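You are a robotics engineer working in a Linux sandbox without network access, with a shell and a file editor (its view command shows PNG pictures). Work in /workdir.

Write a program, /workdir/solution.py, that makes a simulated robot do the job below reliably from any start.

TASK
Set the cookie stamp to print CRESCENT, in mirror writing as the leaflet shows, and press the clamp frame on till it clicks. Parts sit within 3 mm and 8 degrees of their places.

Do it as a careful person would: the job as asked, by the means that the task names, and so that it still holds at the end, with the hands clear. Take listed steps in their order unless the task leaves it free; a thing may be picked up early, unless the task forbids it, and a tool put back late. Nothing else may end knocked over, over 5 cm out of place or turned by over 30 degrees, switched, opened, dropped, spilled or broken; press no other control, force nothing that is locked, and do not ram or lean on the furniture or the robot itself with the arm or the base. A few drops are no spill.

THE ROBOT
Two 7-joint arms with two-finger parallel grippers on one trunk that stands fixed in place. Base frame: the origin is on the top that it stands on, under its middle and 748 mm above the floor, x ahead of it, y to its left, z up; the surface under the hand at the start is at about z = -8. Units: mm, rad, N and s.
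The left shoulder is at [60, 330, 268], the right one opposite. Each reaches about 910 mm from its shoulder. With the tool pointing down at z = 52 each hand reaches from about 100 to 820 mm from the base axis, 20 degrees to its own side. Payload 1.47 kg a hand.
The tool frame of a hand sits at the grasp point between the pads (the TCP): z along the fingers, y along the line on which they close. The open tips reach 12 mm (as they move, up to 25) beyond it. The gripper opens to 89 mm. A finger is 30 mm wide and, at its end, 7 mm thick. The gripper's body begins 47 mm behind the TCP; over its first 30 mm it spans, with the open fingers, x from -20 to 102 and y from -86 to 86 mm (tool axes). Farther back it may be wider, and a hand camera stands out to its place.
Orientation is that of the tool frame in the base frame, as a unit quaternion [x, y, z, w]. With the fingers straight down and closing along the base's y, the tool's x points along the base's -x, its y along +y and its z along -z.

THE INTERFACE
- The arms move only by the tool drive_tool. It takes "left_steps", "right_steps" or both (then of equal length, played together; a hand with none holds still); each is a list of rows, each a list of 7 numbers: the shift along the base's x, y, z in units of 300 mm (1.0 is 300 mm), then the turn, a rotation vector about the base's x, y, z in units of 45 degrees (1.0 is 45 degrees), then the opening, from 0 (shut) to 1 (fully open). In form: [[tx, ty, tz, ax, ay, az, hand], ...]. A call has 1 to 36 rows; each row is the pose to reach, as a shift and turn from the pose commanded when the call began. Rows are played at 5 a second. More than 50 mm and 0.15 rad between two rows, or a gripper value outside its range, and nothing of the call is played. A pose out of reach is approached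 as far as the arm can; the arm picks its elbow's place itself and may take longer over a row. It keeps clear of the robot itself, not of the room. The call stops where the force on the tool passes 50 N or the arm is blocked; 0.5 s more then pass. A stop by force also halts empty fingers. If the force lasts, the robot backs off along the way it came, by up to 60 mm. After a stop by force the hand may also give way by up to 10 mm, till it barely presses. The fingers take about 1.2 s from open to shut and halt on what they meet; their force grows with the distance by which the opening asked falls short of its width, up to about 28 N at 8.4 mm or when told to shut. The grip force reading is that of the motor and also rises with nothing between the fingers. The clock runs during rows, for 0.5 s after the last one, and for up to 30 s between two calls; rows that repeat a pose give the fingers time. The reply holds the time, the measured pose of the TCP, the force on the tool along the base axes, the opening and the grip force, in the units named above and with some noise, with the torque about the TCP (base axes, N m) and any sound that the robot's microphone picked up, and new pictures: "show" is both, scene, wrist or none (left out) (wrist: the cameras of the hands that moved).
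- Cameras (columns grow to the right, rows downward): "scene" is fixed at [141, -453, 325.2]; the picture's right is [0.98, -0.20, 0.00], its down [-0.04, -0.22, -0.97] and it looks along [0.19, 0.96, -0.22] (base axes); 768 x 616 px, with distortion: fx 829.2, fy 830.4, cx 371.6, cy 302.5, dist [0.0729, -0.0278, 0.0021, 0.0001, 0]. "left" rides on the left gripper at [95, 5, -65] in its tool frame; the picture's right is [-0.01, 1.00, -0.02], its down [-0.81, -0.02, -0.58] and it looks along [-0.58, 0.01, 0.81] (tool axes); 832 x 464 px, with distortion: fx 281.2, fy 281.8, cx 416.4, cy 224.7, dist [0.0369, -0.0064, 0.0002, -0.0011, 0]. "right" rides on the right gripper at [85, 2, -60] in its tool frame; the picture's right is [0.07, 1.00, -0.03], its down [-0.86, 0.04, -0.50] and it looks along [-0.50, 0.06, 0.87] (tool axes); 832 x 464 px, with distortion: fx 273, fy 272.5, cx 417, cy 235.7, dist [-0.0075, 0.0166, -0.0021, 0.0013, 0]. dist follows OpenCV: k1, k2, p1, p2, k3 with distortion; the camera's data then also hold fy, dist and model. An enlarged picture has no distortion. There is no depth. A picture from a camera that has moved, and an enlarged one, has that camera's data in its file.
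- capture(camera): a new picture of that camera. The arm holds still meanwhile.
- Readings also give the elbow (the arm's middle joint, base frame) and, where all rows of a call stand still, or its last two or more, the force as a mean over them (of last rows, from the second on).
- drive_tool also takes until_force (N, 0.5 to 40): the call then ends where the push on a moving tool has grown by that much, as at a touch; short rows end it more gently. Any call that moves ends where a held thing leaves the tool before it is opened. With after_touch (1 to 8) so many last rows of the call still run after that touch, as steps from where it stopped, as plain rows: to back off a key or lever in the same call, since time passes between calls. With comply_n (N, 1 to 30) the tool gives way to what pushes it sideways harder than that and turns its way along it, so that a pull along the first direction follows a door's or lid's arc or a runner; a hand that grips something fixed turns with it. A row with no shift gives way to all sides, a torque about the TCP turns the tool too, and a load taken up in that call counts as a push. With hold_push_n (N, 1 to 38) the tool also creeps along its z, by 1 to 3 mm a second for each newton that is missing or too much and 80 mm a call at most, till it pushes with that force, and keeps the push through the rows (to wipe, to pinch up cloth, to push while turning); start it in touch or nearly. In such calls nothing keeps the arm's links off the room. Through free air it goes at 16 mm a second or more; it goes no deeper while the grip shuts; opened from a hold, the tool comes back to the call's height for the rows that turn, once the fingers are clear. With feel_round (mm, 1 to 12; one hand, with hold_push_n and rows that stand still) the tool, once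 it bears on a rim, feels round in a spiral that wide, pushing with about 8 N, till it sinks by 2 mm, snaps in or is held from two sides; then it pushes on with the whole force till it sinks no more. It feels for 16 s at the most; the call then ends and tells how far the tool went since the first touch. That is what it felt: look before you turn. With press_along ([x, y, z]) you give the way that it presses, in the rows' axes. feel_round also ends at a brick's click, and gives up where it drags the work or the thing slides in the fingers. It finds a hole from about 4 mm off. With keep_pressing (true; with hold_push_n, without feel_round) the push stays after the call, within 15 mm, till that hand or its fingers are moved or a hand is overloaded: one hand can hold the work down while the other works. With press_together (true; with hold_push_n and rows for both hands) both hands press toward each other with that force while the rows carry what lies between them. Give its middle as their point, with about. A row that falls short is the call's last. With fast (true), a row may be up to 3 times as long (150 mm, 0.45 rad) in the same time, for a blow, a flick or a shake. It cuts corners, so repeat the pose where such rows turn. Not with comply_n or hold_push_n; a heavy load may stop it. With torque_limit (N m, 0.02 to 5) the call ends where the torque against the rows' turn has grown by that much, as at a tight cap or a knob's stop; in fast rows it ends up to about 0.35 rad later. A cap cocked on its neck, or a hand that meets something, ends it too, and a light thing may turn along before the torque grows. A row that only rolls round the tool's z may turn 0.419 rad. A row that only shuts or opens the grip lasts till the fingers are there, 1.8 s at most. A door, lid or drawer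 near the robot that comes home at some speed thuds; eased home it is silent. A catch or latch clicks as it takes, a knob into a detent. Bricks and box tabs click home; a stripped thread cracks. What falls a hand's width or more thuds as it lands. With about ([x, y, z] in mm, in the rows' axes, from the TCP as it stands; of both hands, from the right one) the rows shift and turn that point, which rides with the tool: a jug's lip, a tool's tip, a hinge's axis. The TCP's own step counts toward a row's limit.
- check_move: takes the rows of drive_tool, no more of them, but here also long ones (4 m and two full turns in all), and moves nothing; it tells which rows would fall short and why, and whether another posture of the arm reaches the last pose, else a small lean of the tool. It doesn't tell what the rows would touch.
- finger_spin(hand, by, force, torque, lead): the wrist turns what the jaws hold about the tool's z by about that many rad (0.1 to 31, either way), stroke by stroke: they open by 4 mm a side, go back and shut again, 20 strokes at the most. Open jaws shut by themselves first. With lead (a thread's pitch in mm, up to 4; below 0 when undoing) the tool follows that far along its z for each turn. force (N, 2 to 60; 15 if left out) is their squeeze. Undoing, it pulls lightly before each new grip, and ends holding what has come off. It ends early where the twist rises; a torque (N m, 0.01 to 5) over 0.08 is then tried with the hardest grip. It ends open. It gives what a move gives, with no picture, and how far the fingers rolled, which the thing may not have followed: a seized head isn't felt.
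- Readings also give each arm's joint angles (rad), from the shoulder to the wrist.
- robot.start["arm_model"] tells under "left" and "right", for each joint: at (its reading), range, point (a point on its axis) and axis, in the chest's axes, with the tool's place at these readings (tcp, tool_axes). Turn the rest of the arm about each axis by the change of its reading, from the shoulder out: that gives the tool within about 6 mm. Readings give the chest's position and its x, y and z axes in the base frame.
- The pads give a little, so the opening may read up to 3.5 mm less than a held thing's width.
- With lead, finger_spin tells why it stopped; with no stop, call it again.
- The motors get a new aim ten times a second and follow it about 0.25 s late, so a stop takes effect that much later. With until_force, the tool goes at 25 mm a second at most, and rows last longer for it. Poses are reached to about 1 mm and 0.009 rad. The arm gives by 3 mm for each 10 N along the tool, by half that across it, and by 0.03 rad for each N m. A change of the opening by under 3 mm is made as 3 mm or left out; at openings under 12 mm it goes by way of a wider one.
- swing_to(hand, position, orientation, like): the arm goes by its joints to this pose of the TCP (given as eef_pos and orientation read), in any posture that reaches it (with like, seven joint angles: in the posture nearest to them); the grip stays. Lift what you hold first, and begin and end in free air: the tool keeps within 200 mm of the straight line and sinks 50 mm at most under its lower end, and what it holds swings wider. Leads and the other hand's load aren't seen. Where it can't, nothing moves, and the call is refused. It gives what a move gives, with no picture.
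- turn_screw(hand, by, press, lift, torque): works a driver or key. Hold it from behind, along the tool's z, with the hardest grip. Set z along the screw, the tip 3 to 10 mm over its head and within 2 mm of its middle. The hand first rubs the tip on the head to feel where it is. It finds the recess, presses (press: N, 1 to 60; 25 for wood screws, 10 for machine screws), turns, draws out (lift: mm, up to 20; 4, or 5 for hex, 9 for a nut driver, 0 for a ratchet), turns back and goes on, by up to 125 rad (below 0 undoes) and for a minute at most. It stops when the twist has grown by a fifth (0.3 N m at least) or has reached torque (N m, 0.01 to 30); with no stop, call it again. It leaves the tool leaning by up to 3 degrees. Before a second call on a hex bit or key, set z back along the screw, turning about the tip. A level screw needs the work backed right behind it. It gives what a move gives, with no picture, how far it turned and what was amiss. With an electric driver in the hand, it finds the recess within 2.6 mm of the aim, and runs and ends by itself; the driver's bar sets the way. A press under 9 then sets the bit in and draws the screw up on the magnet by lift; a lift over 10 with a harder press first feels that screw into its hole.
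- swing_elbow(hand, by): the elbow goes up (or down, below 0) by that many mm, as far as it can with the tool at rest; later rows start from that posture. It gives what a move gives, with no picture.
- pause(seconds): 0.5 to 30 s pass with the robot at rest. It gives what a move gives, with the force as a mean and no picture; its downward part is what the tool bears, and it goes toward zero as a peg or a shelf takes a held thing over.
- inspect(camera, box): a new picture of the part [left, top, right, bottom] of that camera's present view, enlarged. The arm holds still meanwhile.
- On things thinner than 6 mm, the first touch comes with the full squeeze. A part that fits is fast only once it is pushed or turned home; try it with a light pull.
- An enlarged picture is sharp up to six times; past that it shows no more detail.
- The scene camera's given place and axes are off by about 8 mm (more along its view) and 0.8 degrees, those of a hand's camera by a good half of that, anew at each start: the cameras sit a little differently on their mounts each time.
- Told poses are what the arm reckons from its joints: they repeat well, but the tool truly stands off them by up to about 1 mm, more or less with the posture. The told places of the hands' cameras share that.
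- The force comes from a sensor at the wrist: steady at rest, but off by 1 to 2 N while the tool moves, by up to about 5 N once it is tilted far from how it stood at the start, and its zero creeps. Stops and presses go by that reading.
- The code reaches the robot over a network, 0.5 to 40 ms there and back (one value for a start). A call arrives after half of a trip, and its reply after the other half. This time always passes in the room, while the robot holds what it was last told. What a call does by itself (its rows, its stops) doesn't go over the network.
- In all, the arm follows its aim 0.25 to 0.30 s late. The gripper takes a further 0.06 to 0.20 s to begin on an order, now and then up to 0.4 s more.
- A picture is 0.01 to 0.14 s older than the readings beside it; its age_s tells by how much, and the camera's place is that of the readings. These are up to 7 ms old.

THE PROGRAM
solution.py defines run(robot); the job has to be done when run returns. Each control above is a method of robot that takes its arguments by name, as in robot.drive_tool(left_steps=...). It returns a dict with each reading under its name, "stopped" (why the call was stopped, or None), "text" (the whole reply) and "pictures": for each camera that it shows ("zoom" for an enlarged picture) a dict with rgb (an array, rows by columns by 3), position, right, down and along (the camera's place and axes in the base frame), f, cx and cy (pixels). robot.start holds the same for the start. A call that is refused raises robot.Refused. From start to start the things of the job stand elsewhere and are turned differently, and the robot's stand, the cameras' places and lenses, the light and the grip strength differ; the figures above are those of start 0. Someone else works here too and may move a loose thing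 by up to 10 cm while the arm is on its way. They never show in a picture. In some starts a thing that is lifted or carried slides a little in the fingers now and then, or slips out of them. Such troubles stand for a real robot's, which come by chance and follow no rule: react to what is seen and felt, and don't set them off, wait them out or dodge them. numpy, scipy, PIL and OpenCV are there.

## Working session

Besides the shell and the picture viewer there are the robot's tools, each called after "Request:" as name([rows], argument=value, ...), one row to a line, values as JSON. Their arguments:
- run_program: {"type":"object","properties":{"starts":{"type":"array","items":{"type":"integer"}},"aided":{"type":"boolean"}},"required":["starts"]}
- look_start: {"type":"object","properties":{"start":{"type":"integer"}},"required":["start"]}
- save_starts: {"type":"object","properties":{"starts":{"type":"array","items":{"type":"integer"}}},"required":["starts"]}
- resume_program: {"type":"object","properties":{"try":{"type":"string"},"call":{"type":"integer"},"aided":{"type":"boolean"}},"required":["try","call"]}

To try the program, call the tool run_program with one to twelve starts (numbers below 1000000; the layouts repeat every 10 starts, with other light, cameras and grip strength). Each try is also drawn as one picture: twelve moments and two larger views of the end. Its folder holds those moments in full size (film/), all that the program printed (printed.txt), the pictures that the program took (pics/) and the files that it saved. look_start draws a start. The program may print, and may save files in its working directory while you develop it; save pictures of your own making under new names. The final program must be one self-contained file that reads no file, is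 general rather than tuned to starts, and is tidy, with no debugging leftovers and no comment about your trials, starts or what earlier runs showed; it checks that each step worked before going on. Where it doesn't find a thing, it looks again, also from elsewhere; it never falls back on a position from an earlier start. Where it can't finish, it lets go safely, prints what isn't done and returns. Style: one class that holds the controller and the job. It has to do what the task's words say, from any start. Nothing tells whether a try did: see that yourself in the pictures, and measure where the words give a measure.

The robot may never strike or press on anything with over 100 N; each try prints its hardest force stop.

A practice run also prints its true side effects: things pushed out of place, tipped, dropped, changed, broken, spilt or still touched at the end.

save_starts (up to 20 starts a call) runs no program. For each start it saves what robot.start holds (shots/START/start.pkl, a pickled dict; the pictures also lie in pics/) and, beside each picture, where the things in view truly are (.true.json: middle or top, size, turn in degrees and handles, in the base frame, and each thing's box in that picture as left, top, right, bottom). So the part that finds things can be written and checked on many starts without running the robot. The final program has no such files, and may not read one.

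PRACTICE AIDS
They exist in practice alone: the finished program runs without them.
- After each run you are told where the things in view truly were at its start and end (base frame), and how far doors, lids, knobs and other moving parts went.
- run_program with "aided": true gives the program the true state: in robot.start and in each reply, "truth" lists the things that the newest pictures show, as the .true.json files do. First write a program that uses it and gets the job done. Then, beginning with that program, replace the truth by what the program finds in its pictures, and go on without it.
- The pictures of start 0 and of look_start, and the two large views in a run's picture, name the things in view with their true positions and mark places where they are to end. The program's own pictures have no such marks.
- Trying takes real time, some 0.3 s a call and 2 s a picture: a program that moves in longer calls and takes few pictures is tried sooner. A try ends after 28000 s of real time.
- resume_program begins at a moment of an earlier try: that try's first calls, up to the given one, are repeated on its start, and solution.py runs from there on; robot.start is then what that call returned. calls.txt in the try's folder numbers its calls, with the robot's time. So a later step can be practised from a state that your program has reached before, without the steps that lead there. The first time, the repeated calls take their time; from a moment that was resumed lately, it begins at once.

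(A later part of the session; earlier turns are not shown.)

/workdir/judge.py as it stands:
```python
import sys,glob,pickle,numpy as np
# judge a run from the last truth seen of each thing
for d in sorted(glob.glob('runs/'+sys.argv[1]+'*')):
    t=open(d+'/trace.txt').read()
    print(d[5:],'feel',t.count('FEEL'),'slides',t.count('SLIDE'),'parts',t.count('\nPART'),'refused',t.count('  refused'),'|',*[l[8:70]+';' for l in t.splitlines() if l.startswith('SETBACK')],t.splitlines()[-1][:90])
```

Request:
run_program(starts=[200,201,202,203,204,205,206,207,208,209,215,217], aided=true)

```text
start 200: the program ran to its end; ended at 411 s after 316 calls; force stops 0; side effects: none; picture: runs/014_start200/film.png
truly, at the start (base frame, mm): letter c block middle [340.0, 426.0, 9.0], turned 95.0 degrees; letter r block middle [355.0, 375.0, 9.0], turned -104.0 degrees; letter e block middle [374.0, 115.0, 9.0], turned 75.0 degrees; letter s block middle [362.0, 198.0, 9.0], turned 137.0 degrees; letter c block middle [361.0, 157.0, 9.0], turned 3.0 degrees; letter e block middle [359.0, 314.0, 9.0], turned -111.0 degrees; letter n block middle [343.0, 466.0, 9.0], turned 48.0 degrees; letter t block middle [339.0, 523.0, 9.0], turned 29.0 degrees; clamp frame middle [226.0, 218.0, -2.0], turned -89.0 degrees; letter a block middle [356.0, 343.0, 9.0], turned -84.0 degrees; leaflet middle [555.0, 264.0, 131.0], turned -83.0 degrees; star die middle [343.0, -2.0, 6.0], turned -127.0 degrees; stamp block middle [289.0, 355.0, 17.0], turned -87.0 degrees; letter tray middle [357.0, 321.0, -4.0], turned -87.0 degrees; hand wheel middle [262.0, 21.0, 1.0], turned -46.0 degrees; crescent die middle [376.0, -130.0, 6.0], turned -69.0 degrees
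truly, at the end (base frame, mm): letter c block middle [289.0, 364.0, 43.0], turned -87.0 degrees; letter r block middle [292.0, 309.0, 43.0], turned -87.0 degrees; letter e block middle [291.0, 327.0, 43.0], turned -86.0 degrees; letter s block middle [290.0, 345.0, 43.0], turned 93.0 degrees; letter c block middle [293.0, 290.0, 43.0], turned -87.0 degrees; letter e block middle [288.0, 382.0, 43.0], turned -87.0 degrees; letter n block middle [287.0, 400.0, 43.0], turned 93.0 degrees; letter t block middle [286.0, 419.0, 43.0], turned -87.0 degrees; clamp frame middle [289.0, 355.0, 44.0], turned -87.0 degrees; stamp block middle [289.0, 355.0, 17.0], turned -87.0 degrees; letter a block middle [355.0, 343.0, 9.0], turned -84.0 degrees; letter tray middle [356.0, 321.0, -4.0], turned -87.0 degrees; letter l block middle [360.0, 255.0, 9.0], turned 93.0 degrees; leaflet middle [555.0, 264.0, 131.0], turned -83.0 degrees; press barrel middle [377.0, -292.0, 40.0], turned -113.0 degrees; hand wheel middle [262.0, 21.0, 1.0], turned -46.0 degrees
RESULT 9 setbacks 0 t 411.1

start 201: the program ran to its end; ended at 377 s after 288 calls; force stops 0; side effects: none; picture: runs/014_start201/film.png
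truly, at the start (base frame, mm): letter c block middle [437.0, 236.0, 7.0], turned 21.0 degrees; letter r block middle [433.0, 137.0, 7.0], turned 136.0 degrees; letter e block middle [438.0, 433.0, 7.0], turned -177.0 degrees; letter s block middle [426.0, 400.0, 7.0], turned -156.0 degrees; letter c block middle [407.0, 72.0, 7.0], turned 177.0 degrees; letter e block middle [417.0, 371.0, 7.0], turned 70.0 degrees; letter n block middle [436.0, 305.0, 7.0], turned -66.0 degrees; letter t block middle [415.0, 112.0, 7.0], turned 30.0 degrees; clamp frame middle [224.0, 122.0, -3.0], turned -68.0 degrees; stamp block middle [294.0, 351.0, 14.0], turned -90.0 degrees; leaflet middle [600.0, 365.0, 119.0], turned -96.0 degrees; letter a block middle [425.0, 274.0, 7.0], turned -87.0 degrees; star die middle [346.0, 5.0, 6.0], turned -105.0 degrees; letter tray middle [425.0, 254.0, -4.0], turned -90.0 degrees; letter l block middle [424.0, 191.0, 7.0], turned 90.0 degrees; leaflet middle [585.0, -216.0, 119.0], turned -83.0 degrees
truly, at the end (base frame, mm): letter c block middle [295.0, 295.0, 37.0], turned -90.0 degrees; letter r block middle [295.0, 311.0, 37.0], turned -90.0 degrees; letter e block middle [295.0, 376.0, 37.0], turned -90.0 degrees; letter s block middle [295.0, 343.0, 37.0], turned 91.0 degrees; letter c block middle [295.0, 359.0, 37.0], turned -90.0 degrees; letter e block middle [295.0, 327.0, 37.0], turned -90.0 degrees; letter n block middle [295.0, 392.0, 37.0], turned -90.0 degrees; letter t block middle [295.0, 408.0, 37.0], turned -90.0 degrees; clamp frame middle [295.0, 351.0, 37.0], turned -90.0 degrees; stamp block middle [295.0, 351.0, 14.0], turned -90.0 degrees; letter a block middle [425.0, 274.0, 7.0], turned -87.0 degrees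; letter tray middle [425.0, 254.0, -4.0], turned -90.0 degrees; letter l block middle [424.0, 191.0, 7.0], turned 90.0 degrees; leaflet middle [600.0, 365.0, 119.0], turned -96.0 degrees; press barrel middle [270.0, -317.0, 41.0], turned -101.0 degrees; star die middle [346.0, 5.0, 6.0], turned -105.0 degrees
RESULT 9 setbacks 0 t 376.6

start 202: the program ran to its end; ended at 416 s after 312 calls; force stops 0; side effects: none; picture: runs/014_start202/film.png
truly, at the start (base frame, mm): letter c block middle [376.0, 424.0, 9.0], turned -154.0 degrees; letter r block middle [378.0, 196.0, 9.0], turned 86.0 degrees; letter e block middle [373.0, 473.0, 9.0], turned -24.0 degrees; letter s block middle [350.0, 127.0, 9.0], turned 5.0 degrees; letter c block middle [355.0, 401.0, 9.0], turned 95.0 degrees; letter e block middle [373.0, 523.0, 9.0], turned 117.0 degrees; letter n block middle [365.0, 311.0, 9.0], turned 146.0 degrees; letter t block middle [350.0, 160.0, 9.0], turned 37.0 degrees; clamp frame middle [175.0, 129.0, -1.0], turned -119.0 degrees; stamp block middle [273.0, 369.0, 16.0], turned -89.0 degrees; letter a block middle [362.0, 344.0, 9.0], turned -86.0 degrees; star die middle [366.0, 2.0, 6.0], turned -111.0 degrees; letter tray middle [362.0, 321.0, -2.0], turned -89.0 degrees; letter l block middle [363.0, 252.0, 9.0], turned 91.0 degrees; leaflet middle [549.0, 355.0, 137.0], turned -98.0 degrees; crescent die middle [371.0, -118.0, 6.0], turned -100.0 degrees
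truly, at the end (base frame, mm): letter c block middle [273.0, 377.0, 39.0], turned -89.0 degrees; letter r block middle [274.0, 328.0, 39.0], turned -89.0 degrees; letter e block middle [274.0, 344.0, 39.0], turned -89.0 degrees; letter s block middle [273.0, 360.0, 39.0], turned -89.0 degrees; letter c block middle [274.0, 311.0, 39.0], turned -89.0 degrees; letter e block middle [273.0, 393.0, 39.0], turned -88.0 degrees; letter n block middle [273.0, 410.0, 39.0], turned -89.0 degrees; letter t block middle [272.0, 426.0, 39.0], turned -89.0 degrees; clamp frame middle [273.0, 369.0, 40.0], turned -89.0 degrees; stamp block middle [273.0, 369.0, 16.0], turned -89.0 degrees; letter a block middle [362.0, 344.0, 9.0], turned -86.0 degrees; letter tray middle [362.0, 321.0, -2.0], turned -89.0 degrees; letter l block middle [363.0, 252.0, 9.0], turned 91.0 degrees; leaflet middle [549.0, 355.0, 137.0], turned -98.0 degrees; press barrel middle [352.0, -276.0, 42.0], turned -74.0 degrees; hand wheel middle [241.0, 31.0, 3.0], turned -31.0 degrees
RESULT 9 setbacks 0 t 416.2

start 203: the program ran to its end; ended at 299 s after 228 calls; force stops 0; side effects: none; picture: runs/014_start203/film.png
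truly, at the start (base frame, mm): letter c block middle [358.0, 462.0, 8.0], turned 79.0 degrees; letter r block middle [356.0, 547.0, 8.0], turned -73.0 degrees; letter e block middle [384.0, 330.0, 8.0], turned -1.0 degrees; letter s block middle [401.0, 227.0, 8.0], turned -119.0 degrees; letter c block middle [393.0, 413.0, 8.0], turned -92.0 degrees; letter e block middle [380.0, 500.0, 8.0], turned -109.0 degrees; letter n block middle [409.0, 161.0, 8.0], turned 117.0 degrees; letter t block middle [424.0, 202.0, 8.0], turned -129.0 degrees; clamp frame middle [245.0, 161.0, -3.0], turned -102.0 degrees; star die middle [362.0, -31.0, 5.0], turned -130.0 degrees; hand wheel middle [283.0, 23.0, 1.0], turned -91.0 degrees; crescent die middle [404.0, -118.0, 5.0], turned -28.0 degrees; letter a block middle [387.0, 378.0, 8.0], turned -77.0 degrees; stamp block middle [267.0, 369.0, 16.0], turned -84.0 degrees; nose collar middle [254.0, -102.0, 2.0], turned -112.0 degrees; letter l block middle [402.0, 287.0, 8.0], turned 100.0 degrees
truly, at the end (base frame, mm): letter c block middle [358.0, 462.0, 8.0], turned 79.0 degrees; letter r block middle [354.0, 545.0, 8.0], turned -70.0 degrees; letter e block middle [384.0, 330.0, 8.0], turned -1.0 degrees; letter s block middle [401.0, 227.0, 8.0], turned -119.0 degrees; letter c block middle [272.0, 308.0, 41.0], turned -84.0 degrees; letter e block middle [380.0, 500.0, 8.0], turned -109.0 degrees; letter n block middle [409.0, 161.0, 8.0], turned 117.0 degrees; letter t block middle [424.0, 202.0, 8.0], turned -129.0 degrees; clamp frame middle [245.0, 161.0, -3.0], turned -102.0 degrees; letter a block middle [387.0, 378.0, 8.0], turned -77.0 degrees; stamp block middle [266.0, 369.0, 16.0], turned -84.0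 degrees; letter tray middle [391.0, 355.0, -5.0], turned -80.0 degrees; letter l block middle [401.0, 287.0, 8.0], turned 99.0 degrees; leaflet middle [581.0, 327.0, 134.0], turned -83.0 degrees; press barrel middle [391.0, -258.0, 47.0], turned -37.0 degrees; chilled dough log middle [297.0, -362.0, 27.0], turned -122.0 degrees
RESULT 1 setbacks 6 t 298.5

start 204: the program ran to its end; ended at 463 s after 351 calls; force stops 0; side effects: none; picture: runs/014_start204/film.png
truly, at the start (base frame, mm): letter c block middle [311.0, 353.0, 7.0], turned 157.0 degrees; letter r block middle [347.0, 203.0, 7.0], turned -60.0 degrees; letter e block middle [280.0, 482.0, 7.0], turned -92.0 degrees; letter s block middle [346.0, 264.0, 7.0], turned -79.0 degrees; letter c block middle [280.0, 547.0, 7.0], turned 12.0 degrees; letter e block middle [324.0, 224.0, 7.0], turned 120.0 degrees; letter n block middle [292.0, 437.0, 7.0], turned -91.0 degrees; letter t block middle [264.0, 582.0, 7.0], turned 146.0 degrees; clamp frame middle [144.0, 148.0, -4.0], turned -102.0 degrees; leaflet middle [473.0, 436.0, 122.0], turned -80.0 degrees; star die middle [365.0, 50.0, 5.0], turned -113.0 degrees; crescent die middle [334.0, -26.0, 5.0], turned -54.0 degrees; ribbon die middle [413.0, -121.0, 5.0], turned -58.0 degrees; hand wheel middle [284.0, 97.0, 0.0], turned -112.0 degrees; leaflet middle [637.0, -142.0, 122.0], turned -75.0 degrees; letter a block middle [306.0, 407.0, 7.0], turned -77.0 degrees
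truly, at the end (base frame, mm): letter c block middle [237.0, 362.0, 36.0], turned -79.0 degrees; letter r block middle [234.0, 378.0, 36.0], turned -79.0 degrees; letter e block middle [221.0, 441.0, 36.0], turned -79.0 degrees; letter s block middle [228.0, 409.0, 36.0], turned -79.0 degrees; letter c block middle [225.0, 425.0, 36.0], turned -79.0 degrees; letter e block middle [231.0, 394.0, 36.0], turned -79.0 degrees; letter n block middle [218.0, 456.0, 36.0], turned -79.0 degrees; letter t block middle [215.0, 472.0, 36.0], turned -79.0 degrees; clamp frame middle [226.0, 417.0, 36.0], turned -79.0 degrees; stamp block middle [226.0, 417.0, 13.0], turned -79.0 degrees; letter a block middle [307.0, 407.0, 7.0], turned -77.0 degrees; letter tray middle [310.0, 386.0, -5.0], turned -80.0 degrees; letter l block middle [321.0, 321.0, 7.0], turned 100.0 degrees; leaflet middle [473.0, 436.0, 122.0], turned -80.0 degrees; hand wheel middle [284.0, 96.0, 0.0], turned -112.0 degrees; chilled dough log middle [297.0, -290.0, 25.0], turned -169.0 degrees
RESULT 9 setbacks 1 t 462.6

start 205: the program ran to its end; ended at 469 s after 374 calls; force stops 0; side effects: none; picture: runs/014_start205/film.png
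truly, at the start (base frame, mm): letter c block middle [362.0, 535.0, 7.0], turned -60.0 degrees; letter r block middle [386.0, 102.0, 7.0], turned -61.0 degrees; letter e block middle [380.0, 141.0, 7.0], turned -72.0 degrees; letter s block middle [375.0, 381.0, 7.0], turned 150.0 degrees; letter c block middle [382.0, 290.0, 7.0], turned 41.0 degrees; letter e block middle [365.0, 487.0, 7.0], turned 176.0 degrees; letter n block middle [374.0, 184.0, 7.0], turned 113.0 degrees; letter t block middle [372.0, 434.0, 7.0], turned -157.0 degrees; clamp frame middle [234.0, 114.0, -3.0], turned -70.0 degrees; leaflet middle [558.0, 389.0, 122.0], turned -89.0 degrees; leaflet middle [587.0, -167.0, 122.0], turned -80.0 degrees; star die middle [316.0, -2.0, 4.0], turned -71.0 degrees; crescent die middle [337.0, -104.0, 4.0], turned -96.0 degrees; ribbon die middle [395.0, -190.0, 4.0], turned -68.0 degrees; letter a block middle [377.0, 326.0, 7.0], turned -83.0 degrees; hand wheel middle [240.0, -12.0, 1.0], turned -59.0 degrees
truly, at the end (base frame, mm): letter c block middle [247.0, 368.0, 40.0], turned -86.0 degrees; letter r block middle [251.0, 315.0, 40.0], turned -86.0 degrees; letter e block middle [249.0, 333.0, 40.0], turned -86.0 degrees; letter s block middle [248.0, 351.0, 40.0], turned -86.0 degrees; letter c block middle [252.0, 298.0, 40.0], turned -86.0 degrees; letter e block middle [245.0, 385.0, 40.0], turned -86.0 degrees; letter n block middle [244.0, 403.0, 40.0], turned -85.0 degrees; letter t block middle [243.0, 420.0, 40.0], turned -86.0 degrees; clamp frame middle [247.0, 359.0, 40.0], turned -85.0 degrees; stamp block middle [247.0, 359.0, 15.0], turned -86.0 degrees; letter a block middle [377.0, 326.0, 7.0], turned -83.0 degrees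; letter tray middle [379.0, 302.0, -5.0], turned -86.0 degrees; letter l block middle [383.0, 232.0, 7.0], turned 94.0 degrees; leaflet middle [558.0, 389.0, 122.0], turned -89.0 degrees; press barrel middle [359.0, -323.0, 41.0], turned -124.0 degrees; star die middle [316.0, -2.0, 4.0], turned -71.0 degrees
RESULT 9 setbacks 0 t 468.8

start 206: the program ran to its end; ended at 452 s after 337 calls; force stops 0; side effects: none; picture: runs/014_start206/film.png
truly, at the start (base frame, mm): letter c block middle [327.0, 397.0, 9.0], turned -74.0 degrees; letter r block middle [353.0, 175.0, 9.0], turned -36.0 degrees; letter e block middle [343.0, 231.0, 9.0], turned -131.0 degrees; letter s block middle [343.0, 450.0, 9.0], turned 82.0 degrees; letter c block middle [351.0, 126.0, 9.0], turned 6.0 degrees; letter e block middle [338.0, 514.0, 9.0], turned 146.0 degrees; letter n block middle [344.0, 305.0, 9.0], turned 55.0 degrees; letter t block middle [321.0, 478.0, 9.0], turned -22.0 degrees; clamp frame middle [214.0, 168.0, -2.0], turned -72.0 degrees; star die middle [332.0, 5.0, 6.0], turned -49.0 degrees; leaflet middle [541.0, 253.0, 124.0], turned -76.0 degrees; crescent die middle [365.0, -126.0, 6.0], turned -104.0 degrees; hand wheel middle [270.0, 38.0, 2.0], turned -102.0 degrees; leaflet middle [593.0, -213.0, 124.0], turned -74.0 degrees; letter l block middle [349.0, 274.0, 9.0], turned 95.0 degrees; ribbon die middle [371.0, -219.0, 6.0], turned -139.0 degrees
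truly, at the end (base frame, mm): letter c block middle [270.0, 301.0, 38.0], turned -84.0 degrees; letter r block middle [269.0, 317.0, 38.0], turned -86.0 degrees; letter e block middle [267.0, 333.0, 38.0], turned -86.0 degrees; letter s block middle [266.0, 349.0, 38.0], turned -86.0 degrees; letter c block middle [265.0, 365.0, 38.0], turned -85.0 degrees; letter e block middle [264.0, 381.0, 38.0], turned -86.0 degrees; letter n block middle [262.0, 397.0, 38.0], turned 94.0 degrees; letter t block middle [261.0, 413.0, 38.0], turned -86.0 degrees; clamp frame middle [265.0, 357.0, 38.0], turned -85.0 degrees; stamp block middle [265.0, 357.0, 15.0], turned -86.0 degrees; letter a block middle [342.0, 359.0, 9.0], turned -82.0 degrees; letter tray middle [343.0, 338.0, -3.0], turned -85.0 degrees; letter l block middle [349.0, 274.0, 9.0], turned 95.0 degrees; leaflet middle [541.0, 253.0, 124.0], turned -76.0 degrees; hand wheel middle [270.0, 38.0, 2.0], turned -102.0 degrees; press barrel middle [342.0, -313.0, 42.0], turned -81.0 degrees
RESULT 9 setbacks 0 t 451.5

start 207: the program ran to its end; ended at 479 s after 364 calls; force stops 0; side effects: none; picture: runs/014_start207/film.png
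truly, at the start (base frame, mm): letter c block middle [309.0, 273.0, 10.0], turned 39.0 degrees; letter r block middle [259.0, 33.0, 10.0], turned 72.0 degrees; letter e block middle [266.0, -17.0, 10.0], turned -11.0 degrees; letter s block middle [296.0, 177.0, 10.0], turned 134.0 degrees; letter c block middle [338.0, 343.0, 10.0], turned 147.0 degrees; letter e block middle [319.0, 312.0, 10.0], turned -14.0 degrees; letter n block middle [330.0, 395.0, 10.0], turned 148.0 degrees; letter t block middle [284.0, 96.0, 10.0], turned -154.0 degrees; clamp frame middle [148.0, 44.0, -1.0], turned -74.0 degrees; leaflet middle [502.0, 161.0, 123.0], turned -114.0 degrees; stamp block middle [222.0, 231.0, 18.0], turned -100.0 degrees; letter a block middle [300.0, 212.0, 10.0], turned -98.0 degrees; letter tray middle [296.0, 191.0, -3.0], turned -101.0 degrees; letter l block middle [284.0, 128.0, 10.0], turned 79.0 degrees; star die middle [210.0, -147.0, 7.0], turned -121.0 degrees
truly, at the end (base frame, mm): letter c block middle [211.0, 168.0, 44.0], turned -100.0 degrees; letter r block middle [214.0, 187.0, 44.0], turned -100.0 degrees; letter e block middle [217.0, 204.0, 44.0], turned -100.0 degrees; letter s block middle [221.0, 223.0, 44.0], turned -100.0 degrees; letter c block middle [223.0, 241.0, 44.0], turned -100.0 degrees; letter e block middle [226.0, 259.0, 44.0], turned -100.0 degrees; letter n block middle [230.0, 277.0, 44.0], turned 80.0 degrees; letter t block middle [233.0, 295.0, 44.0], turned -100.0 degrees; clamp frame middle [222.0, 231.0, 45.0], turned -100.0 degrees; stamp block middle [222.0, 231.0, 18.0], turned -100.0 degrees; letter a block middle [300.0, 212.0, 10.0], turned -98.0 degrees; letter tray middle [296.0, 191.0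, -3.0], turned -101.0 degrees; letter l block middle [284.0, 128.0, 10.0], turned 79.0 degrees; leaflet middle [502.0, 161.0, 123.0], turned -114.0 degrees; leaflet middle [404.0, -382.0, 123.0], turned -115.0 degrees; hand wheel middle [108.0, -107.0, 3.0], turned -100.0 degrees
RESULT 9 setbacks 1 t 479.0

start 208: the program ran to its end; ended at 415 s after 322 calls; force stops 0; side effects: none; picture: runs/014_start208/film.png
truly, at the start (base frame, mm): letter c block middle [371.0, 535.0, 8.0], turned 45.0 degrees; letter r block middle [391.0, 428.0, 8.0], turned 11.0 degrees; letter e block middle [378.0, 194.0, 8.0], turned 168.0 degrees; letter s block middle [372.0, 460.0, 8.0], turned 166.0 degrees; letter c block middle [382.0, 360.0, 8.0], turned -114.0 degrees; letter e block middle [372.0, 145.0, 8.0], turned -77.0 degrees; letter n block middle [366.0, 84.0, 8.0], turned 103.0 degrees; letter t block middle [379.0, 289.0, 8.0], turned -82.0 degrees; clamp frame middle [251.0, 127.0, -3.0], turned -122.0 degrees; star die middle [352.0, -62.0, 5.0], turned -134.0 degrees; hand wheel middle [236.0, -17.0, 2.0], turned -96.0 degrees; leaflet middle [549.0, 255.0, 132.0], turned -93.0 degrees; crescent die middle [338.0, -144.0, 5.0], turned -101.0 degrees; letter l block middle [380.0, 231.0, 8.0], turned 89.0 degrees; stamp block middle [278.0, 339.0, 14.0], turned -90.0 degrees; letter a block middle [381.0, 329.0, 8.0], turned -88.0 degrees
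truly, at the end (base frame, mm): letter c block middle [278.0, 348.0, 38.0], turned -90.0 degrees; letter r block middle [278.0, 298.0, 38.0], turned -91.0 degrees; letter e block middle [278.0, 364.0, 38.0], turned -90.0 degrees; letter s block middle [278.0, 331.0, 38.0], turned 91.0 degrees; letter c block middle [278.0, 283.0, 38.0], turned -90.0 degrees; letter e block middle [278.0, 315.0, 38.0], turned -89.0 degrees; letter n block middle [278.0, 380.0, 38.0], turned 89.0 degrees; letter t block middle [278.0, 397.0, 38.0], turned -90.0 degrees; clamp frame middle [278.0, 340.0, 38.0], turned -90.0 degrees; stamp block middle [278.0, 340.0, 14.0], turned -90.0 degrees; letter a block middle [381.0, 329.0, 8.0], turned -88.0 degrees; letter tray middle [381.0, 304.0, -4.0], turned -91.0 degrees; letter l block middle [380.0, 232.0, 8.0], turned 89.0 degrees; leaflet middle [549.0, 255.0, 132.0], turned -93.0 degrees; press barrel middle [260.0, -356.0, 47.0], turned -51.0 degrees; leaflet middle [551.0, -282.0, 132.0], turned -99.0 degrees
RESULT 9 setbacks 0 t 415.0

start 209: the program ran to its end; ended at 525 s after 345 calls; force stops 0; side effects: none; picture: runs/014_start209/film.png
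truly, at the start (base frame, mm): letter c block middle [302.0, 511.0, 6.0], turned 71.0 degrees; letter r block middle [317.0, 455.0, 6.0], turned -79.0 degrees; letter e block middle [277.0, 542.0, 6.0], turned -49.0 degrees; letter s block middle [328.0, 279.0, 6.0], turned -28.0 degrees; letter c block middle [326.0, 244.0, 6.0], turned 42.0 degrees; letter e block middle [334.0, 364.0, 6.0], turned -78.0 degrees; letter n block middle [367.0, 176.0, 6.0], turned 17.0 degrees; letter t block middle [288.0, 585.0, 6.0], turned 159.0 degrees; clamp frame middle [242.0, 201.0, -4.0], turned -106.0 degrees; leaflet middle [503.0, 448.0, 113.0], turned -79.0 degrees; letter a block middle [310.0, 411.0, 6.0], turned -76.0 degrees; letter tray middle [314.0, 388.0, -5.0], turned -79.0 degrees; letter l block middle [327.0, 320.0, 6.0], turned 101.0 degrees; star die middle [342.0, 83.0, 5.0], turned -84.0 degrees; crescent die middle [349.0, -33.0, 5.0], turned -50.0 degrees; leaflet middle [594.0, -64.0, 113.0], turned -61.0 degrees
truly, at the end (base frame, mm): letter c block middle [188.0, 426.0, 35.0], turned -77.0 degrees; letter r block middle [198.0, 379.0, 35.0], turned -78.0 degrees; letter e block middle [185.0, 442.0, 35.0], turned -78.0 degrees; letter s block middle [191.0, 411.0, 35.0], turned -77.0 degrees; letter c block middle [202.0, 364.0, 35.0], turned -78.0 degrees; letter e block middle [195.0, 395.0, 35.0], turned -77.0 degrees; letter n block middle [181.0, 457.0, 35.0], turned -77.0 degrees; letter t block middle [178.0, 472.0, 35.0], turned -77.0 degrees; clamp frame middle [190.0, 418.0, 36.0], turned -77.0 degrees; stamp block middle [190.0, 418.0, 12.0], turned -78.0 degrees; letter a block middle [310.0, 411.0, 6.0], turned -76.0 degrees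; letter tray middle [314.0, 388.0, -5.0], turned -79.0 degrees; letter l block middle [327.0, 320.0, 6.0], turned 101.0 degrees; leaflet middle [503.0, 448.0, 113.0], turned -79.0 degrees; hand wheel middle [266.0, 82.0, 1.0], turned -36.0 degrees; press barrel middle [355.0, -211.0, 44.0], turned -78.0 degrees
RESULT 9 setbacks 0 t 524.5

start 215: the program ran to its end; ended at 489 s after 375 calls; force stops 0; side effects: none; picture: runs/014_start215/film.png
truly, at the start (base frame, mm): letter c block middle [362.0, 535.0, 7.0], turned -60.0 degrees; letter r block middle [386.0, 102.0, 7.0], turned -61.0 degrees; letter e block middle [380.0, 141.0, 7.0], turned -72.0 degrees; letter s block middle [375.0, 381.0, 7.0], turned 150.0 degrees; letter c block middle [382.0, 290.0, 7.0], turned 41.0 degrees; letter e block middle [365.0, 487.0, 7.0], turned 176.0 degrees; letter n block middle [374.0, 184.0, 7.0], turned 113.0 degrees; letter t block middle [372.0, 434.0, 7.0], turned -157.0 degrees; clamp frame middle [234.0, 114.0, -3.0], turned -70.0 degrees; leaflet middle [558.0, 389.0, 122.0], turned -89.0 degrees; star die middle [316.0, -2.0, 4.0], turned -71.0 degrees; letter a block middle [377.0, 326.0, 7.0], turned -83.0 degrees; stamp block middle [247.0, 359.0, 15.0], turned -86.0 degrees; letter tray middle [379.0, 302.0, -5.0], turned -86.0 degrees; letter l block middle [383.0, 231.0, 7.0], turned 94.0 degrees; hand wheel middle [240.0, -12.0, 1.0], turned -59.0 degrees
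truly, at the end (base frame, mm): letter c block middle [247.0, 368.0, 40.0], turned -86.0 degrees; letter r block middle [250.0, 316.0, 40.0], turned -86.0 degrees; letter e block middle [249.0, 333.0, 40.0], turned -86.0 degrees; letter s block middle [248.0, 351.0, 40.0], turned -86.0 degrees; letter c block middle [252.0, 298.0, 40.0], turned -86.0 degrees; letter e block middle [246.0, 386.0, 40.0], turned -86.0 degrees; letter n block middle [244.0, 403.0, 40.0], turned 94.0 degrees; letter t block middle [243.0, 420.0, 40.0], turned -86.0 degrees; clamp frame middle [247.0, 359.0, 40.0], turned -86.0 degrees; stamp block middle [247.0, 359.0, 15.0], turned -86.0 degrees; letter a block middle [377.0, 326.0, 7.0], turned -83.0 degrees; letter tray middle [379.0, 302.0, -5.0], turned -86.0 degrees; letter l block middle [383.0, 231.0, 7.0], turned 94.0 degrees; leaflet middle [558.0, 389.0, 122.0], turned -89.0 degrees; press barrel middle [359.0, -323.0, 41.0], turned -124.0 degrees; star die middle [316.0, -2.0, 4.0], turned -71.0 degrees
RESULT 9 setbacks 0 t 489.0

start 217: the program ran to its end; ended at 480 s after 369 calls; force stops 0; side effects: none; picture: runs/014_start217/film.png
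truly, at the start (base frame, mm): letter c block middle [309.0, 273.0, 10.0], turned 39.0 degrees; letter r block middle [259.0, 33.0, 10.0], turned 72.0 degrees; letter e block middle [266.0, -17.0, 10.0], turned -11.0 degrees; letter s block middle [296.0, 177.0, 10.0], turned 134.0 degrees; letter c block middle [338.0, 343.0, 10.0], turned 147.0 degrees; letter e block middle [319.0, 312.0, 10.0], turned -14.0 degrees; letter n block middle [330.0, 395.0, 10.0], turned 148.0 degrees; letter t block middle [284.0, 96.0, 10.0], turned -154.0 degrees; clamp frame middle [148.0, 44.0, -1.0], turned -74.0 degrees; leaflet middle [502.0, 161.0, 123.0], turned -114.0 degrees; stamp block middle [222.0, 231.0, 18.0], turned -100.0 degrees; letter a block middle [300.0, 212.0, 10.0], turned -98.0 degrees; letter l block middle [284.0, 128.0, 10.0], turned 79.0 degrees; letter tray middle [296.0, 191.0, -3.0], turned -101.0 degrees; star die middle [210.0, -147.0, 7.0], turned -121.0 degrees; hand wheel middle [108.0, -107.0, 3.0], turned -100.0 degrees
truly, at the end (base frame, mm): letter c block middle [211.0, 168.0, 44.0], turned -100.0 degrees; letter r block middle [215.0, 186.0, 44.0], turned -99.0 degrees; letter e block middle [218.0, 204.0, 44.0], turned -100.0 degrees; letter s block middle [221.0, 223.0, 44.0], turned -100.0 degrees; letter c block middle [224.0, 240.0, 44.0], turned -100.0 degrees; letter e block middle [226.0, 258.0, 44.0], turned -100.0 degrees; letter n block middle [230.0, 276.0, 44.0], turned -100.0 degrees; letter t block middle [233.0, 295.0, 44.0], turned -100.0 degrees; clamp frame middle [222.0, 231.0, 45.0], turned -100.0 degrees; stamp block middle [222.0, 231.0, 18.0], turned -100.0 degrees; letter a block middle [300.0, 212.0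, 10.0], turned -98.0 degrees; letter tray middle [296.0, 191.0, -3.0], turned -101.0 degrees; letter l block middle [284.0, 128.0, 10.0], turned 79.0 degrees; leaflet middle [502.0, 161.0, 123.0], turned -114.0 degrees; leaflet middle [404.0, -382.0, 123.0], turned -115.0 degrees; hand wheel middle [108.0, -107.0, 3.0], turned -100.0 degrees
RESULT 9 setbacks 0 t 480.1
```

```bash
cd /workdir && python3 judge.py 014
```

```text
014_start200 feel 3 slides 1 parts 12 refused 0 | RESULT 9 setbacks 0 t 411.1
014_start201 feel 3 slides 1 parts 10 refused 0 | RESULT 9 setbacks 0 t 376.6
014_start202 feel 2 slides 0 parts 11 refused 0 | RESULT 9 setbacks 0 t 416.2
014_start203 feel 1 slides 2 parts 7 refused 0 | R stopped in row 16 (left hand): the force on the tool changed; R stopped in row 17 (left hand): the force on the tool changed; R stopped in row 17 (left hand): the force on the tool changed; R stopped in row 17 (left hand): the force on the tool changed; R stopped in row 17 (left hand): the force on the tool changed; R stopped in row 17 (left hand): the force on the tool changed; RESULT 1 setbacks 6 t 298.5
014_start204 feel 3 slides 1 parts 12 refused 1 | frame the fingers didn't get it square; RESULT 9 setbacks 1 t 462.6
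014_start205 feel 5 slides 0 parts 11 refused 1 | RESULT 9 setbacks 0 t 468.8
014_start206 feel 2 slides 1 parts 11 refused 0 | RESULT 9 setbacks 0 t 451.5
014_start207 feel 4 slides 0 parts 14 refused 6 | frame it is no longer where it was seen; RESULT 9 setbacks 1 t 479.0
014_start208 feel 3 slides 0 parts 11 refused 0 | RESULT 9 setbacks 0 t 415.0
014_start209 feel 4 slides 1 parts 12 refused 0 | RESULT 9 setbacks 0 t 524.5
014_start215 feel 3 slides 0 parts 11 refused 1 | RESULT 9 setbacks 0 t 489.0
014_start217 feel 3 slides 1 parts 13 refused 5 | RESULT 9 setbacks 0 t 480.1
```

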